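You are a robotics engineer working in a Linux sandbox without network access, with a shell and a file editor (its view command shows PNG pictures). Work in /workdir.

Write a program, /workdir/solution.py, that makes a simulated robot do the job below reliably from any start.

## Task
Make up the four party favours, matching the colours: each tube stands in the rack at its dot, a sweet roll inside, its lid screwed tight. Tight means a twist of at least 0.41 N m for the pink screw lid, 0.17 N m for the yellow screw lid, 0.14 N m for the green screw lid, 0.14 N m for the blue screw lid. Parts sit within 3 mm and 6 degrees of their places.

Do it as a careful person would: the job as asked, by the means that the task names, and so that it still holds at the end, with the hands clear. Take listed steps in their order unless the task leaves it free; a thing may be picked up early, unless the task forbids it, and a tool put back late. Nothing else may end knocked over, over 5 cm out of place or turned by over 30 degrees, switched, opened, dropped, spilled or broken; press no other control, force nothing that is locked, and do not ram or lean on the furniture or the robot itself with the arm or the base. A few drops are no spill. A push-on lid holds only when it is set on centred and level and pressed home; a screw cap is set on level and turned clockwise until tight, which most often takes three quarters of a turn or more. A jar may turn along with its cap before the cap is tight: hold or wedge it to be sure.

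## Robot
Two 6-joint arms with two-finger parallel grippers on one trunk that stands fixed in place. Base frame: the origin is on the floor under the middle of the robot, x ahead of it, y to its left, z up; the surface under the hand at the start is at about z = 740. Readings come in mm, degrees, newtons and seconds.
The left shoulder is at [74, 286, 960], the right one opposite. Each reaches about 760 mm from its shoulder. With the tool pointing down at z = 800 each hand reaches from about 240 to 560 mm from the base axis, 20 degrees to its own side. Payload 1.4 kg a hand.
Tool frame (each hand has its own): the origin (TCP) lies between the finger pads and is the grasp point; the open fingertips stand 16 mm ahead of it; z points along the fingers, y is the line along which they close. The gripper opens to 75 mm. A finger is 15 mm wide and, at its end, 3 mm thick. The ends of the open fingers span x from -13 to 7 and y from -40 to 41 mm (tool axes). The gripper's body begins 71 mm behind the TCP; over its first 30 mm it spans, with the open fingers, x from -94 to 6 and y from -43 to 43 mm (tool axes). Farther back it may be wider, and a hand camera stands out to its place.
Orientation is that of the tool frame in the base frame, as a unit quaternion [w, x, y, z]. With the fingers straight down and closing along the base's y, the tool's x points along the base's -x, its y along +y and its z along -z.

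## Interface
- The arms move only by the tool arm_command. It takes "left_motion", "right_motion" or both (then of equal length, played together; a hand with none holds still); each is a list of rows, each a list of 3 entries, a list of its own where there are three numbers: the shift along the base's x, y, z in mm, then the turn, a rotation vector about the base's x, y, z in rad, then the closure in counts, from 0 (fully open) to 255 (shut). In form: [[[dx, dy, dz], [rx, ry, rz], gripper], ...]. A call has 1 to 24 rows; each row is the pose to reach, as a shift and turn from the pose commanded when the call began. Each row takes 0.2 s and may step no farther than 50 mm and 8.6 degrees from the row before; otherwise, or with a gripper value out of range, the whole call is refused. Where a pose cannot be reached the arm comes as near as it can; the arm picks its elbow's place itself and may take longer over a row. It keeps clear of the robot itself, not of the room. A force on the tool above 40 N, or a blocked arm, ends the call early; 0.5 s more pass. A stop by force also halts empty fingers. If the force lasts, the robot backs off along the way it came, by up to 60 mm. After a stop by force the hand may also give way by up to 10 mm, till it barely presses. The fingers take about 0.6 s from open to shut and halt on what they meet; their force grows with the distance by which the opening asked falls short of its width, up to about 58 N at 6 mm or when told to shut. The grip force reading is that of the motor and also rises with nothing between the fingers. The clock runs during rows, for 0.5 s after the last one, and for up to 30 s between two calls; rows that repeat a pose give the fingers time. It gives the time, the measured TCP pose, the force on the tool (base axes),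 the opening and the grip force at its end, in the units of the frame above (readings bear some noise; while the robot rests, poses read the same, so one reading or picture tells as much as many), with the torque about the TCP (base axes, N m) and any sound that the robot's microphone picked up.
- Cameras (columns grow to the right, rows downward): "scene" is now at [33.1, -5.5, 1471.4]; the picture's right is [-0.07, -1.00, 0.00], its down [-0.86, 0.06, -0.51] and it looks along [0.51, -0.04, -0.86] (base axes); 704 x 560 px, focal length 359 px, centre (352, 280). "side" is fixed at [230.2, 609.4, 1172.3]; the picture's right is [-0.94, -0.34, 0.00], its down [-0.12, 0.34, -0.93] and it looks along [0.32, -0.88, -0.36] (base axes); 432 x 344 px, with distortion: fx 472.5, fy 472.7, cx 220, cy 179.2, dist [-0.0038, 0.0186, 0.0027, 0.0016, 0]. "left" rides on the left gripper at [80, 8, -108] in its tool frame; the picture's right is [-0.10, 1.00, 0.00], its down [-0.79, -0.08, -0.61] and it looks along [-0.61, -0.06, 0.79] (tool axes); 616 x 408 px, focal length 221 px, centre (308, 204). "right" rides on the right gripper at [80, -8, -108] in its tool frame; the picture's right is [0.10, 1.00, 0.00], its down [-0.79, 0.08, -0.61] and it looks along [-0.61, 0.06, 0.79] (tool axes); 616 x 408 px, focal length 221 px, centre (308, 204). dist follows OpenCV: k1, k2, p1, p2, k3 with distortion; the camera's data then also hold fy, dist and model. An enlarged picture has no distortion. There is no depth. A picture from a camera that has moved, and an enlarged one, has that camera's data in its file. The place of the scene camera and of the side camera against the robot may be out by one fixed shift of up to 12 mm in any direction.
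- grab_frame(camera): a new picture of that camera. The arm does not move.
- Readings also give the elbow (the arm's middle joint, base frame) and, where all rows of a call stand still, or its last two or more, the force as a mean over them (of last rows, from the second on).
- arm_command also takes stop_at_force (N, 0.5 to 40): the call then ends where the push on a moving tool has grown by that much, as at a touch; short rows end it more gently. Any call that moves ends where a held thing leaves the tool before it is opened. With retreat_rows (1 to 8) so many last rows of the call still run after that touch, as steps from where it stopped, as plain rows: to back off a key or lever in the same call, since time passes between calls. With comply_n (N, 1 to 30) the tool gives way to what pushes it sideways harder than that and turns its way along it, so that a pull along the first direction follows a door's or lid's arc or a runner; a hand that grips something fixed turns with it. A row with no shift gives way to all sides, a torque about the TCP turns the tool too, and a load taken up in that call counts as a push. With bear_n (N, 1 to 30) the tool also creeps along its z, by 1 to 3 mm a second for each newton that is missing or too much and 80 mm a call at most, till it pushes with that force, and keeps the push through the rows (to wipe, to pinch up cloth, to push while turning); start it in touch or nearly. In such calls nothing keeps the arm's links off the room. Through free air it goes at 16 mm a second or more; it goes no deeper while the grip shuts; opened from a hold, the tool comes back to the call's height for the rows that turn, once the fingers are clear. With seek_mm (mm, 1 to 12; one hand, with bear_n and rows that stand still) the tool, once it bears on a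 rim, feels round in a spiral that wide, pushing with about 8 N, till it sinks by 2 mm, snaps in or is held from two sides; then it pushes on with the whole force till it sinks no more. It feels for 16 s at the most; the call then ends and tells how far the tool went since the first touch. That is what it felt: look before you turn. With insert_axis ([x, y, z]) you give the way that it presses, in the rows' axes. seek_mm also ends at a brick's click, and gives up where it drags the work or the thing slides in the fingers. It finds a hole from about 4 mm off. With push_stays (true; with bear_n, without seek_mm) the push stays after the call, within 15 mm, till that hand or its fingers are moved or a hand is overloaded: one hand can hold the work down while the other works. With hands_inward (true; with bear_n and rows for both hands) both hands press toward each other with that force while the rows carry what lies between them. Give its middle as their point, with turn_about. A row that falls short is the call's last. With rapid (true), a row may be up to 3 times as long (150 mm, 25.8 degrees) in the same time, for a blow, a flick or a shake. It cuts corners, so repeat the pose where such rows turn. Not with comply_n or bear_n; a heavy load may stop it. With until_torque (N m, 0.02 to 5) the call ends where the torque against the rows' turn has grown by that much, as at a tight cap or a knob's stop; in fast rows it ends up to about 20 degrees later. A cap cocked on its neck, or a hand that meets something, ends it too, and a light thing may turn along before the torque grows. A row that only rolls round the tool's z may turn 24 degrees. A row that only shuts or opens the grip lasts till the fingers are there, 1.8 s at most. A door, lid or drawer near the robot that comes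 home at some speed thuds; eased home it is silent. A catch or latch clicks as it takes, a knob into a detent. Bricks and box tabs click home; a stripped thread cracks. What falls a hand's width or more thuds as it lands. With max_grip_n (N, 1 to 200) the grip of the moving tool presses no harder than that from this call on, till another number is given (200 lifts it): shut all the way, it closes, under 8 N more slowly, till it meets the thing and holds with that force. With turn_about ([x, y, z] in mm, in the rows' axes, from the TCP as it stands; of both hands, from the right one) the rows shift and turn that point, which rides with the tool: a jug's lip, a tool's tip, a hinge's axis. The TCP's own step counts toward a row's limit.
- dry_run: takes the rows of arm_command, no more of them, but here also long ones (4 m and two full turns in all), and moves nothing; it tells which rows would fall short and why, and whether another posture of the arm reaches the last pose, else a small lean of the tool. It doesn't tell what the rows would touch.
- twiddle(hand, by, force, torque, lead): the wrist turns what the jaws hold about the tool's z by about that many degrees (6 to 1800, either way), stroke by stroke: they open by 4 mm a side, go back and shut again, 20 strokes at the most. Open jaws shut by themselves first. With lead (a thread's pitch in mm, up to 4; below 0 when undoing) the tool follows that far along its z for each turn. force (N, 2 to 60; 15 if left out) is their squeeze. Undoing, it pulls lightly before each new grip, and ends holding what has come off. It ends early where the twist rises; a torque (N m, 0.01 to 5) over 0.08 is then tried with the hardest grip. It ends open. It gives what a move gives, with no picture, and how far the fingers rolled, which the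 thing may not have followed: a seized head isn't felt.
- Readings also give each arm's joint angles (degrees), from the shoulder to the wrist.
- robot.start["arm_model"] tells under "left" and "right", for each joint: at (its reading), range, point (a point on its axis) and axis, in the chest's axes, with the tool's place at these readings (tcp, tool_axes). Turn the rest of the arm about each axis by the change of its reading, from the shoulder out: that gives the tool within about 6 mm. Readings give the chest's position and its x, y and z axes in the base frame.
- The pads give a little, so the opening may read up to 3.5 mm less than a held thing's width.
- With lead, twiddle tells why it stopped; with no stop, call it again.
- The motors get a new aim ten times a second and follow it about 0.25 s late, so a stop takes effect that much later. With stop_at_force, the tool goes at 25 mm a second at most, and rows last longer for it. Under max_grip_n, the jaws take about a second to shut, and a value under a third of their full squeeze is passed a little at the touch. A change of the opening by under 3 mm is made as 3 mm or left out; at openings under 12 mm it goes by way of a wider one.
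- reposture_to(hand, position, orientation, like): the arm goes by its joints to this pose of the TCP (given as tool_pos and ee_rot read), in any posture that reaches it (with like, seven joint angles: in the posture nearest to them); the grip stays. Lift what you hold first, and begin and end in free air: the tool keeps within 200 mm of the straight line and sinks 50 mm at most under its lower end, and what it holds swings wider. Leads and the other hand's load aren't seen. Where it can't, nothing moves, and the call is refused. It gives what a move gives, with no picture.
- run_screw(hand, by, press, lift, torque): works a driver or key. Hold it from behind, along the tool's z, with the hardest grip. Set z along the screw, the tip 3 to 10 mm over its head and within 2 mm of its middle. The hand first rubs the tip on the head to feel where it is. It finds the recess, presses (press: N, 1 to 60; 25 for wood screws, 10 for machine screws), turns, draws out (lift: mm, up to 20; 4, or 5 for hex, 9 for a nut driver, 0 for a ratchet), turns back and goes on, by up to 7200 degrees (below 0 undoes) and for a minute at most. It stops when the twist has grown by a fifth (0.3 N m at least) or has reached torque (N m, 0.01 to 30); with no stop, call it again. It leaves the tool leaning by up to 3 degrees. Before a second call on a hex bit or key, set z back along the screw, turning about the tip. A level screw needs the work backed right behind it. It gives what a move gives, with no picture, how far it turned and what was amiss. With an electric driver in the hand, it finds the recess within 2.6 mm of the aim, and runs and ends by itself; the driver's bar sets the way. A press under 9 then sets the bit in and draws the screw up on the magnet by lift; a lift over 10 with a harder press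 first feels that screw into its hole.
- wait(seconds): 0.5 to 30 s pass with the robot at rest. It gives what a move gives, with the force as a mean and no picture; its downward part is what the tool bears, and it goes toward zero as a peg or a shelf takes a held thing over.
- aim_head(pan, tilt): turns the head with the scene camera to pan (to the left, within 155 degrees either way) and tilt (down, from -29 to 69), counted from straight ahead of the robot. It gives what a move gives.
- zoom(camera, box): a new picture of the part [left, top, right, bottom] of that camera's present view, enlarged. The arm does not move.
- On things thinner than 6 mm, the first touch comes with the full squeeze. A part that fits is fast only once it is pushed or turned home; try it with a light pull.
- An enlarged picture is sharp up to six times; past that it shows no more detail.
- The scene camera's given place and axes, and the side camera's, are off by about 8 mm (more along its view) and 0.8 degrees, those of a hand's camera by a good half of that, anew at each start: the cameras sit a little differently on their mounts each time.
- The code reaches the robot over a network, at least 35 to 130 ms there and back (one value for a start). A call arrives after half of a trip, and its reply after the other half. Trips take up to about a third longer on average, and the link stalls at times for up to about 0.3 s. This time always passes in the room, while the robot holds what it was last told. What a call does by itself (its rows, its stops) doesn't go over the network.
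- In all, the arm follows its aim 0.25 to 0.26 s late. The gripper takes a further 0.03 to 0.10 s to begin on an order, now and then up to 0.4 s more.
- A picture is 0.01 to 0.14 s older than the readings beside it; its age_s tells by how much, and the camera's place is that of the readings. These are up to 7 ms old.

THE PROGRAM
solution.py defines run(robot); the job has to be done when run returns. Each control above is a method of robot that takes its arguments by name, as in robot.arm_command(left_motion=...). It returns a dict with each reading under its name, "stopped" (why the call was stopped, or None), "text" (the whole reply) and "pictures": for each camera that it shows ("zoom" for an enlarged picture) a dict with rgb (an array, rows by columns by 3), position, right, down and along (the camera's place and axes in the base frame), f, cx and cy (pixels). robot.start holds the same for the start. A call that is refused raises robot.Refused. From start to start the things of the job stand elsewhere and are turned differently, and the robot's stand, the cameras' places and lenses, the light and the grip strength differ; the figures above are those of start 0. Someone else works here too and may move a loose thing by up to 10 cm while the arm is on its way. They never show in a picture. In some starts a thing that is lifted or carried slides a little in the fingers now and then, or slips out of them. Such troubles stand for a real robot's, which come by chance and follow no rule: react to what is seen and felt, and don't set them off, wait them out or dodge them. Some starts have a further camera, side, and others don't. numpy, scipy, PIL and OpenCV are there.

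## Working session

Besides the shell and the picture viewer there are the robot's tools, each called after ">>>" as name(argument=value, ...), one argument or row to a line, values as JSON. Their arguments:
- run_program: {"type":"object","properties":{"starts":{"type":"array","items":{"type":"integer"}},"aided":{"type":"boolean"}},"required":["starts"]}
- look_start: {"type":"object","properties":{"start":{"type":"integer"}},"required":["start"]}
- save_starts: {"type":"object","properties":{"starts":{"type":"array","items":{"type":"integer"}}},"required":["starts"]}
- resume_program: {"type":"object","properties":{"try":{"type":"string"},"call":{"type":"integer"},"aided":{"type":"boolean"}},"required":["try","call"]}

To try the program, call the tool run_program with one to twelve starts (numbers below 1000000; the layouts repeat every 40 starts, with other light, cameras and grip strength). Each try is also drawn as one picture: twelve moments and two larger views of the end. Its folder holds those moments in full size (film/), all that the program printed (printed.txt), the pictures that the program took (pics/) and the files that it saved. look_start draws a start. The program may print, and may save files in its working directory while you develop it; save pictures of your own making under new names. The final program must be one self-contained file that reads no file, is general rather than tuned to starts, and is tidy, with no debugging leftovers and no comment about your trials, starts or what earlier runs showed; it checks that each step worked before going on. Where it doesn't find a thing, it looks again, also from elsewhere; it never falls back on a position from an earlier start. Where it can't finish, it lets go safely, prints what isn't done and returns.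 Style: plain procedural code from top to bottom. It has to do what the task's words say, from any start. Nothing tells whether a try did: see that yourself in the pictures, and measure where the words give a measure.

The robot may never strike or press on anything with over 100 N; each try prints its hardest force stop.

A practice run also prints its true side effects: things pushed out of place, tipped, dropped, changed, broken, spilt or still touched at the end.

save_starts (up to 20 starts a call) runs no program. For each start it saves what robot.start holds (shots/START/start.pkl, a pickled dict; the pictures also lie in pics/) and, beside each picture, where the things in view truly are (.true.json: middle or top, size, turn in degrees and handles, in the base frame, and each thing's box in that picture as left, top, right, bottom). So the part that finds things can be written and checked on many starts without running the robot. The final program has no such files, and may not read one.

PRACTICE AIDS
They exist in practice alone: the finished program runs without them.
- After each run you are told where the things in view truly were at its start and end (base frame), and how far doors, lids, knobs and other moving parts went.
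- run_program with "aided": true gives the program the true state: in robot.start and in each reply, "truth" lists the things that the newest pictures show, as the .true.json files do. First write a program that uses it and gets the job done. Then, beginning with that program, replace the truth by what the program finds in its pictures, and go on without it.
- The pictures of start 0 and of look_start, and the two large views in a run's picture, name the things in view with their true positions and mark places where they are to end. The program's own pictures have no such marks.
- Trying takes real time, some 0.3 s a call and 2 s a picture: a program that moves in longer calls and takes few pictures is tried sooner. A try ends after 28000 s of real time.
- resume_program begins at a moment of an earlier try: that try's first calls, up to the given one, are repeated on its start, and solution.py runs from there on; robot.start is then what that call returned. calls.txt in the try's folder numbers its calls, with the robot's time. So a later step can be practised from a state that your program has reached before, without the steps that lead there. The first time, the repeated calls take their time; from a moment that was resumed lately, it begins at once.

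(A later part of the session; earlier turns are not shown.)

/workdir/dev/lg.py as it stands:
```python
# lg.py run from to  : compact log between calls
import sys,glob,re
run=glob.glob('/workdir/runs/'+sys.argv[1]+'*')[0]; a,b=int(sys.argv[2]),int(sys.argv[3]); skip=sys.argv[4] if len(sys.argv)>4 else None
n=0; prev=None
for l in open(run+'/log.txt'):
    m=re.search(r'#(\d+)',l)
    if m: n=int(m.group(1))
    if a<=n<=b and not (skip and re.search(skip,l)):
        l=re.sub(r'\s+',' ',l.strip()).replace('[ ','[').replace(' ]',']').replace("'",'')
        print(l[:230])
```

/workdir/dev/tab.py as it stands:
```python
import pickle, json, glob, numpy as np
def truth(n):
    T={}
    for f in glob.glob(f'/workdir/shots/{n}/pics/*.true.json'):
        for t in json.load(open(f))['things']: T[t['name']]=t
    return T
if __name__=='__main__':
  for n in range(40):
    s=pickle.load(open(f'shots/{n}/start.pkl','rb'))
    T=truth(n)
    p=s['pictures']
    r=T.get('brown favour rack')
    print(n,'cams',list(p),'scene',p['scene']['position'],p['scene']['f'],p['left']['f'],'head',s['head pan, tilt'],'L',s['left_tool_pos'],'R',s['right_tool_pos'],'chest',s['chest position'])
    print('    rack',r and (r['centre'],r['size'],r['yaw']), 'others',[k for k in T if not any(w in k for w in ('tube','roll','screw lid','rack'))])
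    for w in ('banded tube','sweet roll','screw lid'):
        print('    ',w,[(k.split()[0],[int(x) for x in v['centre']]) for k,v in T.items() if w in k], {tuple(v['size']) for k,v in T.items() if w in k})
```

View /workdir/start0/pics/000_scene.png

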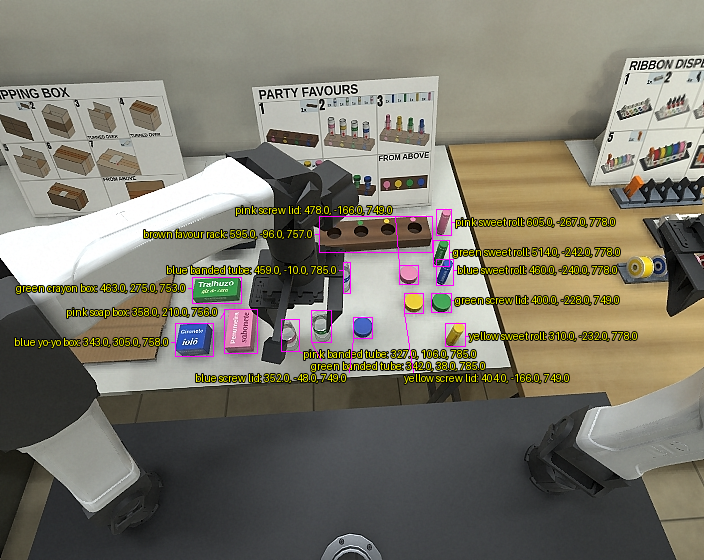

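```bash
cd /workdir; cp -r src bak/src3; cat dev/tplan.py; cd dev; python3 lg.py 018_start46 96 215 '^ *(fit|both)' | cut -c1-200 | head -130
```

```text
import sys, pickle, glob, time
sys.path.insert(0,'/workdir/dev')
from tab import truth
for f in ('p1_model','p2_vision','p3_map','p4_plan'): exec(open(f'/workdir/src/{f}.py').read())
np.set_printoptions(precision=0, suppress=True, linewidth=200)
def world_of(n):
    T = truth(n); r = T['brown favour rack']
    rack = {**thing_at('rack', 'brown', [*r['centre'][:2], 740], turn(UP, r['yaw'])), 'dots': dict(zip(COLOURS, HOLES))}
    parts = {c: {k: thing_at(k, c, [*T[c + ' ' + nm]['centre'][:2], 740]) for k, nm in (('lid', 'screw lid'), ('roll', 'sweet roll'), ('tube', 'banded tube'))} for c in COLOURS}
    sx, sy = np.array(T['pink soap box']['centre'][:2]) - [358, 210]
    x, y = np.meshgrid(*(np.arange(low, high, CELL) for low, high in AREA.T)); x = x - sx; y = y - sy
    top = (x > 245) & (y > -312)
    foreign = (abs(x - 358) < 46) & (abs(y - 210) < 29) | (abs(x - 343) < 30) & (abs(y - 305) < 30) | (abs(x - 463) < 30) & (abs(y - 275) < 52) | (x > 540) & (y > 195) & (y < 330)
    w = {'rack': rack, 'parts': parts, 'foreign': CELL * cv2.distanceTransform((~foreign).astype(np.uint8), cv2.DIST_L2, 5), 'room': CELL * cv2.distanceTransform((top & ~foreign).astype(np.uint8), cv2.DIST_L2, 5)}
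    w['things'] = [rack] + [t for p in parts.values() for t in p.values()]
    return w
SURVEY #96 drift [-6.7 -6.1 0.] [array([0., 0., 0.]), array([0. , 0. , 1.6])] rack [664.3 -103.4] p:capped[387 5] y:lid[477 -30],roll[378 -242],tube[528 133] g:lid[456 -263],roll[542 -65],tube[410 114
true pink lid [387, 3, 829] y-56 t0 | roll [388, 5, 782] y21 t0 | tube [387, 3, 785] y-9 t0
STEP pink left room 8 screw
> screw_down
> approach
#97 136.4 l n2 [250.8 432.6 1018.7] err [0.2 0.3 0.1] 0.4 j6 -29 F [-0.4 -1.5 -1.4] Tz 0.02 -0.02 gap 58.9 0.0
#98 140.9 l n19 [386.9 5.6 887.6] err [-0.4 0.6 0.6] 0.3 j6 82 F [-1.7 2.3 -0.8] Tz 0.0 -0.06 gap 58.9 0.1
#100 142.2 l n2 [384.3 -6.2 865.1] err [-1.3 -0.5 -0.3] 0.2 j6 83 F [0.9 0.2 -0.3] Tz -0.02 0.02 gap 58.9 0.0
> close_in
#102 144.2 l n2 [385.6 -5.9 840.3] err [0.6 -0.5 0.8] 0.2 j6 82 F [-1.2 1.8 0.8] Tz 0.0 -0.02 gap 58.9 0.0 {stop_at_force: 20}
#103 146.0 l n3 [385.4 -6.2 840.2] err [-0.2 -0.3 -0.1] 0.2 j6 82 F [1.3 -0.5 1.] Tz 0.01 -0.02 gap 40.0 35.4 {max_grip_n: 40}
#104 151.5 l n24 [386.5 -8.5 838.8] err [1.1 -2.3 -0.4] 0.6 j6 -81 F [1.5 -3.5 0.1] Tz 0.02 -0.03 gap 40.0 36.1
#105 152.7 l n2 [386.6 -7.1 838.5] err [0.1 1.4 -0.3] 0.5 j6 -81 F [1.7 -2.3 0.1] Tz 0.01 -0.01 gap 58.9 0.0
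#106 153.9 l n3 [385.8 -6.3 872.6] err [0.9 -0.9 1.] 0.0 j6 -81 F [1.1 -1. -1.4] Tz 0.01 -0.04 gap 58.9 0.1
#107 159.1 l n23 [384.3 -5.1 869.] err [-1. 0.6 0.6] 0.6 j6 15 F [2.2 -2. -0.4] Tz -0.01 0.0 gap 58.9 0.1
#108 163.1 l n17 [384.1 -4.6 864.9] err [-0.8 0.8 -0.7] 0.3 j6 82 F [-0.9 -0.2 -1.3] Tz -0.03 0.01 gap 58.9 0.1
> close_in
TROUBLE #109 the pink capped is moving
the pink capped is moving; looking again
#110 165.0 l n5 [384.8 -4.3 903.3] err [0.7 0.3 -1.6] 0.1 j6 82 F [2.8 -2.1 0.3] Tz 0.0 0.01 gap 58.9 0.1
#111 169.6 l n20 [250.5 429.4 1022.3] err [0.5 -0.6 2.3] 0.5 j6 -28 F [1.9 -0.3 0.3] Tz 0.03 -0.01 gap 58.9 0.2
SURVEY #113 drift [-6.8 -6.7 0.] [array([-1.3, -12. , 4.4]), array([0.1, 0.6, 1.6])] rack [664.3 -103.4] p:capped[391 -5] y:lid[476 -30],roll[378 -242],tube[528 132] g:lid[456 -264],roll[542 -66],tube
true pink lid [392, -8, 829] y129 t0 | roll [392, -10, 782] y-146 t0 | tube [392, -7, 785] y-177 t0
STEP pink right room 8 screw
> screw_down
> approach
#114 174.1 r n2 [250.3 -430.8 1023.6] err [-0.4 -0.1 0.3] 0.2 j6 -28 F [1.1 -1.5 2.] Tz 0.0 0.0 gap 58.9 0.2
#115 179.4 r n23 [420.2 -130.7 918.3] err [0.4 -1.4 0.8] 0.3 j6 -70 F [-2.2 -2.4 0.6] Tz -0.01 0.01 gap 58.9 0.3
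#116 181.4 r n7 [391.8 -2.6 886.] err [0.4 2.1 -2.6] 0.4 j6 -82 F [-2. -1.7 -0.4] Tz -0.03 -0.01 gap 58.9 0.1
#118 182.7 r n2 [389.7 2.3 863.9] err [-0.6 0.9 0.3] 0.3 j6 -82 F [2.2 2.4 0.9] Tz -0.04 -0.01 gap 58.9 0.0
> close_in
#120 184.7 r n2 [390.5 2.7 839.6] err [0.2 0.8 1.8] 0.4 j6 -82 F [-1.1 -0.3 0.6] Tz -0.03 0.0 gap 58.9 0.0 {stop_at_force: 20}
#121 185.7 r n2 [389.5 2.6 836.7] err [-0.8 0.7 -1.1] 0.2 j6 -82 F [-0.5 -0.2 0.2] Tz 0.0 -0.01 gap 58.9 0.0 {stop_at_force: 20}
#122 187.5 r n3 [390. 2.2 837.] err [0.5 -0.4 0.3] 0.2 j6 -82 F [-0.2 -0.6 0.8] Tz 0.0 0.0 gap 39.7 36.7 {max_grip_n: 40}
#123 193.0 r n24 [389.4 -3.3 837.4] err [-0.6 -5.5 1.4] 0.6 j6 81 F [2.1 0.8 2.6] Tz 0.04 0.02 gap 39.7 36.2
#124 194.2 r n2 [389.2 -2.2 837.] err [-0.2 1.1 -0.4] 0.2 j6 81 F [-1.6 -1.5 0.3] Tz 0.01 -0.01 gap 58.9 0.0
#125 195.4 r n3 [390.7 2.5 866.7] err [0.5 0.6 -3.3] 0.1 j6 82 F [1.4 -0.3 -2.2] Tz -0.01 0.02 gap 58.9 0.1
#126 200.6 r n23 [389.8 3. 867.8] err [-0.6 0.9 2.7] 0.8 j6 -14 F [1.1 1.2 0.4] Tz 0.03 0.0 gap 58.9 0.0
#127 204.6 r n17 [390.3 2.2 863.4] err [0.1 0.3 -0.6] 0.2 j6 -82 F [-0.5 -0.8 -0.4] Tz 0.0 0.03 gap 58.9 0.1
> close_in
#129 206.7 r n2 [389.4 -3.4 837.9] err [-0.7 -2.5 0.4] 0.2 j6 -82 F [-0.4 -0.6 0.7] Tz -0.04 0.0 gap 58.9 0.1 {stop_at_force: 20}
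#130 207.7 r n2 [390.6 -0.5 836.5] err [0.5 0.4 -1.] 0.4 j6 -82 F [-2.1 -2.8 -0.6] Tz -0.01 0.01 gap 58.9 0.0 {stop_at_force: 20}
#131 209.5 r n3 [390.2 -0.2 836.6] err [-0.4 0.3 0.1] 0.3 j6 -82 F [2.1 2.2 2.7] Tz 0.01 -0.02 gap 40.3 32.5 {max_grip_n: 40}
#132 214.9 r n24 [391.2 -0.1 837.1] err [1. 0. 1.5] 0.3 j6 81 F [-0.3 -1.4 2.] Tz 0.03 0.04 gap 40.3 32.2
#133 216.2 r n2 [391.1 0.3 836.6] err [-0.1 0.4 -0.5] 0.3 j6 82 F [1.6 -0.2 0.4] Tz 0.03 0.02 gap 59.2 0.1
#134 217.4 r n3 [390.1 -0.1 866.9] err [0.1 0.8 -2.7] 0.3 j6 82 F [0.7 -0.8 -2.1] Tz 0.03 -0.03 gap 59.2 0.0
#135 222.6 r n23 [391. 1.3 867.7] err [0.9 1.9 2.8] 0.3 j6 -14 F [-1.4 -1.9 -1.] Tz -0.01 0.01 gap 59.2 0.0
#136 226.4 r n16 [388.1 -1.7 862.8] err [-1.9 -0.8 -0.8] 0.5 j6 -82 F [2.2 1.5 -0.4] Tz -0.03 0.0 gap 59.2 0.0
> close_in
#138 227.7 r n2 [395. 5.7 866.4] err [0. -0.2 2.5] 0.5 j6 -82 F [-1.9 -2. -0.2] Tz -0.03 -0.02 gap 59.2 0.1
#139 229.6 r n2 [396.1 6.5 836.6] err [1.1 0.6 -1.2] 0.5 j6 -82 F [-1.4 -0.4 0.7] Tz -0.02 0.02 gap 59.2 0.1 {stop_at_force: 20}
#140 231.4 r n3 [395.5 7.1 836.] err [-0.6 0.6 -0.6] 0.4 j6 -82 F [-1.9 -2.8 1.] Tz 0.01 0.02 gap 40.6 32.9 {max_grip_n: 40}
#141 236.8 r n24 [393.3 2. 836.] err [-2.2 -5.2 1.] 0.7 j6 81 F [-4.5 -4.2 0.6] Tz 0.0 -0.03 gap 40.3 31.3
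#142 238.1 r n2 [395.5 4.1 835.1] err [2.2 2.1 -0.9] 0.7 j6 82 F [-0.2 -0.4 1.2] Tz 0.01 0.01 gap 59.4 0.0
#143 239.3 r n3 [394.6 8. 868.] err [-0.3 2.1 -1.9] 0.2 j6 82 F [-0.2 -1. -1.] Tz 0.02 0.01 gap 59.4 0.0
#144 244.5 r n23 [395.6 6.4 867.7] err [0.8 -0.3 2.1] 0.5 j6 -14 F [0.9 1.2 0.3] Tz -0.01 0.01 gap 59.4 0.2
#145 248.5 r n17 [394.9 5.3 864.1] err [-0. -0.6 0.2] 0.3 j6 -83 F [-0.3 -1.2 -1.7] Tz 0.01 0.02 gap 59.4 0.1
> close_in
#147 250.6 r n2 [397.6 6.6 838.6] err [0.2 -0.3 0.7] 0.4 j6 -83 F [1. 1.6 0.3] Tz -0.01 0.04 gap 59.4 0.1 {stop_at_force: 20}
#148 252.4 r n3 [397.5 7. 838.3] err [-0.1 0.4 -0.3] 0.1 j6 -83 F [-0.4 1.4 1.3] Tz 0.0 -0.03 gap 40.3 37.1 {max_grip_n: 40}
> lift
#149 254.0 r n5 [397. 7.8 868.3] err [-0.5 0.8 -2.] 0.2 j6 -83 F [1.2 1.6 -1.9] Tz 0.0 0.01 gap 40.3 36.6
#151 259.4 r n23 [426.7 -128.4 929.2] err [1.6 -0.5 0.7] 0.3 j6 -2 F [-0.4 0.5 -0.4] Tz 0.02 0.0 gap 40.3 36.6
#152 262.0 r n10 [420.4 -181.9 951.8] err [-2.5 -1.3 -1.3] 0.4 j6 28 F [2.2 0.5 -0.2] Tz 0.01 0.05 gap 40.3 36.3
> hold_from_side
#153 263.0 l n2 [250.1 429.3 1022.4] err [0.1 0. 0.] 0.0 j6 -28 F [1. -0.8 0.7] Tz 0.0 -0.01 gap 61.8 0.0
#154 267.2 l n18 [279.4 4.7 1001.] err [-0.9 -0.7 1.] 0.4 j6 0 F [-0.1 -0.1 -0.1] Tz -0.06 0.0 gap 61.8 0.1
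#155 270.3 l n12 [375.9 -121.2 880.2] err [-0. 1.9 -0.9] 0.3 j6 0 F [-1.8 1.7 2.5] Tz 0.05 0.01 gap 61.8 0.0
#157 272.4 l n6 [393.1 -161.7 890.7] err [0.9 -1.3 0.9] 0.4 j6 1 F [-0.9 1.3 0.9] Tz 0.0 0.01 gap 61.8 0.1
#158 273.4 l n2 [393.5 -161. 890.] err [1.3 -0.6 0.2] 0.2 j6 1 F [0.3 0.7 1.6] Tz -0.02 -0.04 gap 61.8 0.1
#160 275.0 l n4 [407.3 -184. 888.1] err [-1.4 0.5 0.1] 0.3 j6 1 F [-1.2 1.9 0.9] Tz -0.02 0.01 gap 61.8 0.1
#161 276.0 l n2 [409.4 -183.8 887.2] err [0.7 0.7 -0.8] 0.3 j6 1 F [-1. 0.9 0.3] Tz 0.06 0.04 gap 61.8 0.0
#162 277.6 l n3 [409.7 -184.3 886.9] err [0.3 -0.5 -0.3] 0.4 j6 2 F [-1.7 0.4 0.9] Tz 0.02 0.02 gap 32.5 54.1 {max_grip_n: 200}
> tighten
#163 278.8 r n3 [420.4 -181.4 952.6] err [0.2 0.3 0.4] 0.2 j6 28 F [2.2 0.4 0.5] Tz 0.04 -0.02 gap 40.3 54.4 {max_grip_n: 200}
#164 280.1 r n3 [420.8 -181. 952.4] err [0.4 0.4 -0.2] 0.4 j6 34 F [-2.7 -0.4 -1.8] Tz 0.04 0.0 gap 40.3 54.0
#165 281.3 r n3 [420.3 -181.5 953.2] err [-0.1 -0.1 0.6] 0.2 j6 40 F [1.2 0.6 0.] Tz 0.08 -0.04 gap 40.3 53.9
#166 282.5 r n3 [420.1 -182.2 952.8] err [-0.3 -0.8 0.2] 0.3 j6 47 F [1.7 0.6 0.9] Tz 0.04 -0.02 gap 40.3 54.0
#167 283.7 r n3 [419.8 -181.1 952.6] err [-0.6 0.3 0.] 0.2 j6 53 F [-4.3 -1.7 -1.9] Tz 0.03 -0.06 gap 40.3 54.2
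#168 284.9 r n3 [420. -181.3 952.9] err [-0.4 0.1 0.3] 0.1 j6 60 F [1.7 1.3 1.4] Tz 0.05 -0.02 gap 40.3 53.7
#169 286.1 r n3 [420.4 -181.1 952.8] err [0. 0.3 0.2] 0.5 j6 66 F [2.2 1.5 0.7] Tz 0.06 -0.04 gap 40.3 53.9
#170 287.3 r n3 [419.9 -181. 951.8] err [-0.5 0.4 -0.8] 0.2 j6 73 F [2.1 0.7 0.7] Tz 0.02 -0.02 gap 40.3 54.1
#171 288.5 r n3 [419.7 -180.9 952.] err [-0.7 0.5 -0.6] 0.3 j6 80 F [3.1 0.3 1.1] Tz 0.11 -0.02 gap 40.3 54.0
#172 289.8 r n3 [419.7 -181.1 953.1] err [-0.7 0.3 0.5] 0.2 j6 87 F [2.9 0.6 -0.1] Tz 0.03 -0.04 gap 40.3 54.3
#173 291.0 r n3 [419.8 -180.1 953.1] err [-0.6 1.3 0.5] 0.4 j6 94 F [1.2 0.1 0.3] Tz 0.07 -0.05 gap 40.3 53.9
#174 292.2 r n3 [419.7 -181.4 953.2] err [-0.7 0. 0.6] 0.3 j6 101 F [2.2 1.5 0.9] Tz 0.05 -0.01 gap 40.3 53.8
#175 293.4 r n2 [424. -182. 953.1] err [4.3 -0.6 -0.1] 1.2 j6 101 F [2.2 0.9 -0.4] Tz 0.07 0.0 gap 55.4 0.1
#176 297.6 r n18 [422.3 -182.6 952.3] err [1.9 -1.2 -0.3] 0.6 j6 28 F [-2.4 -0.5 -0.6] Tz -0.03 -0.01 gap 55.4 0.0
#178 298.8 r n2 [417.1 -179.2 952.7] err [-0.1 -0.4 0.] 0.2 j6 28 F [2.2 0.1 0.7] Tz -0.02 -0.04 gap 55.4 0.0
#179 300.2 r n3 [417.1 -178.8 952.5] err [0. 0.4 -0.2] 0.0 j6 28 F [0.2 -1.2 0.2] Tz -0.01 0.04 gap 40.0 54.0 {max_grip_n: 200}
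#180 301.5 r n3 [417.4 -179.2 952.8] err [0.3 -0.4 0.3] 0.8 j6 34 F [-0.9 -0.3 -0.2] Tz 0.11 -0.1 gap 40.0 54.0
#181 302.7 r n3 [417. -178.6 952.8] err [-0.1 0.2 0.3] 0.4 j6 37 F [4.4 0.9 0.] Tz 0.04 0.01 gap 40.0 54.1
#182 303.9 r n3 [416.5 -180.2 952.2] err [-0.6 -1.4 -0.3] 0.3 j6 43 F [-1.9 0.1 -0.2] Tz 0.08 -0.04 gap 40.0 54.2
#183 305.1 r n3 [417.1 -178.7 952.5] err [0. 0.1 0.] 0.2 j6 49 F [-3.8 -0.7 0.2] Tz 0.07 -0.03 gap 40.0 53.6
#184 306.3 r n3 [417.3 -179. 952.] err [0.2 -0.2 -0.5] 0.2 j6 56 F [1. 1.4 0.6] Tz 0.03 -0.02 gap 40.0 53.9
#185 307.5 r n3 [417.3 -179. 952.1] err [0.2 -0.2 -0.4] 0.2 j6 62 F [1.1 0.6 0.2] Tz 0.05 -0.05 gap 40.0 54.0
#186 308.7 r n3 [416.3 -178.6 952.3] err [-0.8 0.2 -0.2] 0.1 j6 69 F [4.3 -0.5 0.2] Tz 0.0 -0.02 gap 40.0 54.3
#187 310.0 r n3 [417.2 -178.8 952.4] err [0.1 0. -0.1] 0.3 j6 76 F [2.2 0.9 -0.5] Tz 0.05 0.0 gap 40.0 54.0
#188 311.2 r n3 [415.8 -178.9 952.7] err [-1.3 -0.1 0.2] 0.7 j6 82 F [-3.9 -0.9 -0.1] Tz 0.13 -0.14 gap 40.0 53.7
#189 312.4 r n3 [415.4 -179.9 952.6] err [-1.7 -1.1 0.1] 0.5 j6 85 F [3.2 -0.2 1.4] Tz 0.23 -0.18 gap 40.0 54.4
#190 313.6 r n3 [415.5 -178.6 952.1] err [-1.6 0.2 -0.4] 0.6 j6 87 F [0.1 -1. 0.5] Tz 0.31 -0.26 gap 40.0 54.1
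#191 314.8 r n3 [416.2 -178.9 952.7] err [-0.9 -0.1 0.2] 0.6 j6 90 F [1.7 -1.2 0.9] Tz 0.37 -0.3 gap 40.0 53.9
#192 316.0 r n3 [415.8 -178.9 952.6] err [-1.3 -0.1 0.1] 0.4 j6 92 F [0.5 -0.9 -0.6] Tz 0.45 -0.37 gap 40.0 53.9
#193 317.2 r n3 [415.5 -178.9 952.2] err [-1.6 -0.1 -0.3] 0.5 j6 95 F [2.7 -0.9 1.2] Tz 0.51 -0.43 gap 40.0 54.2
#194 318.4 r n3 [416.3 -178.4 952.1] err [-0.8 0.4 -0.4] 0.5 j6 97 F [1.1 -1.6 0.5] Tz 0.62 -0.51 gap 40.0 53.8
#195 319.6 r n3 [415.8 -179.4 952.4] err [-1.3 -0.6 -0.1] 0.6 j6 100 F [-3.5 -2.9 -0.9] Tz 0.64 -0.61 gap 40.0 54.1
> release_side
#196 320.9 l n2 [408.5 -185.2 887.6] err [1.9 1.1 1.4] 1.1 j6 1 F [-1. 1.4 1.4] Tz -0.03 0.01 gap 62.6 0.2
#197 322.3 l n4 [367.1 -129.8 885.] err [-0. -1. -4.2] 0.6 j6 1 F [0.9 -1.4 -1.8] Tz -0.02 0.02 gap 62.6 0.1
#198 325.5 l n13 [273.4 3.6 1001.8] err [0.8 3.3 1.8] 0.6 j6 0 F [-1.7 1.4 -0.2] Tz -0.01 0.03 gap 62.6 0.1
#199 329.7 l n18 [250.9 427.6 1021.6] err [0.9 -2.4 1.6] 0.4 j6 -28 F [1.7 1.8 0.] Tz 0.02 0.0 gap 62.6 0.1
> stand_on_table
#200 331.7 r n13 [419. -86.8 909.9] err [28.7 -90. 42.5] 1.8 j6 117 F [-3.2 -0.9 0.2] Tz -0.01 0.02 gap 40.0 54.1 right hand out of reach, approached as far as the arm can: row 7 (row 7: joint 6 at it
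#201 332.7 r n7 [419.3 -82.4 907.9] err [29. -85.6 40.5] 1.6 j6 117 F [-2.1 -2.3 0.2] Tz 0.0 0.03 gap 40.0 54.2 right hand out of reach, approached as far as the arm can: row 2 (row 2: joint 6 at its 
#203 333.8 r n5 [419.9 -77.9 904.4] err [29.6 -82.2 48.9] 2.2 j6 117 F [-3.6 -2. 0.] Tz -0.02 -0.01 gap 40.0 54.2 right hand out of reach, approached as far as the arm can: row 1 (row 1: joint 6 at it
> lower_till_touch
#204 337.2 r n14 [419.8 -77.2 865.5] err [-0.1 0.7 1.1] 0.0 j6 117 F [0.1 -0.6 0.2] Tz 0.01 0.01 gap 40.0 53.9 {stop_at_force: 6}
> let_go
#205 338.4 r n2 [419.7 -77.4 865.2] err [-0.1 -0.2 -0.3] 0.0 j6 117 F [-0.5 -0.3 0.6] Tz 0.03 -0.02 gap 55.1 0.0
#206 340.0 r n5 [419.5 -78.4 907.] err [-0.2 -1. -1.] 0.0 j6 117 F [0.3 0.3 -1.2] Tz 0.02 0.01 gap 55.1 0.0
#207 344.9 r n21 [250.9 -429.6 1018.4] err [0.9 0.4 -1.6] 0.3 j6 -28 F [2.2 -0.3 1.8] Tz 0.0 0.02 gap 55.1 0.0
```

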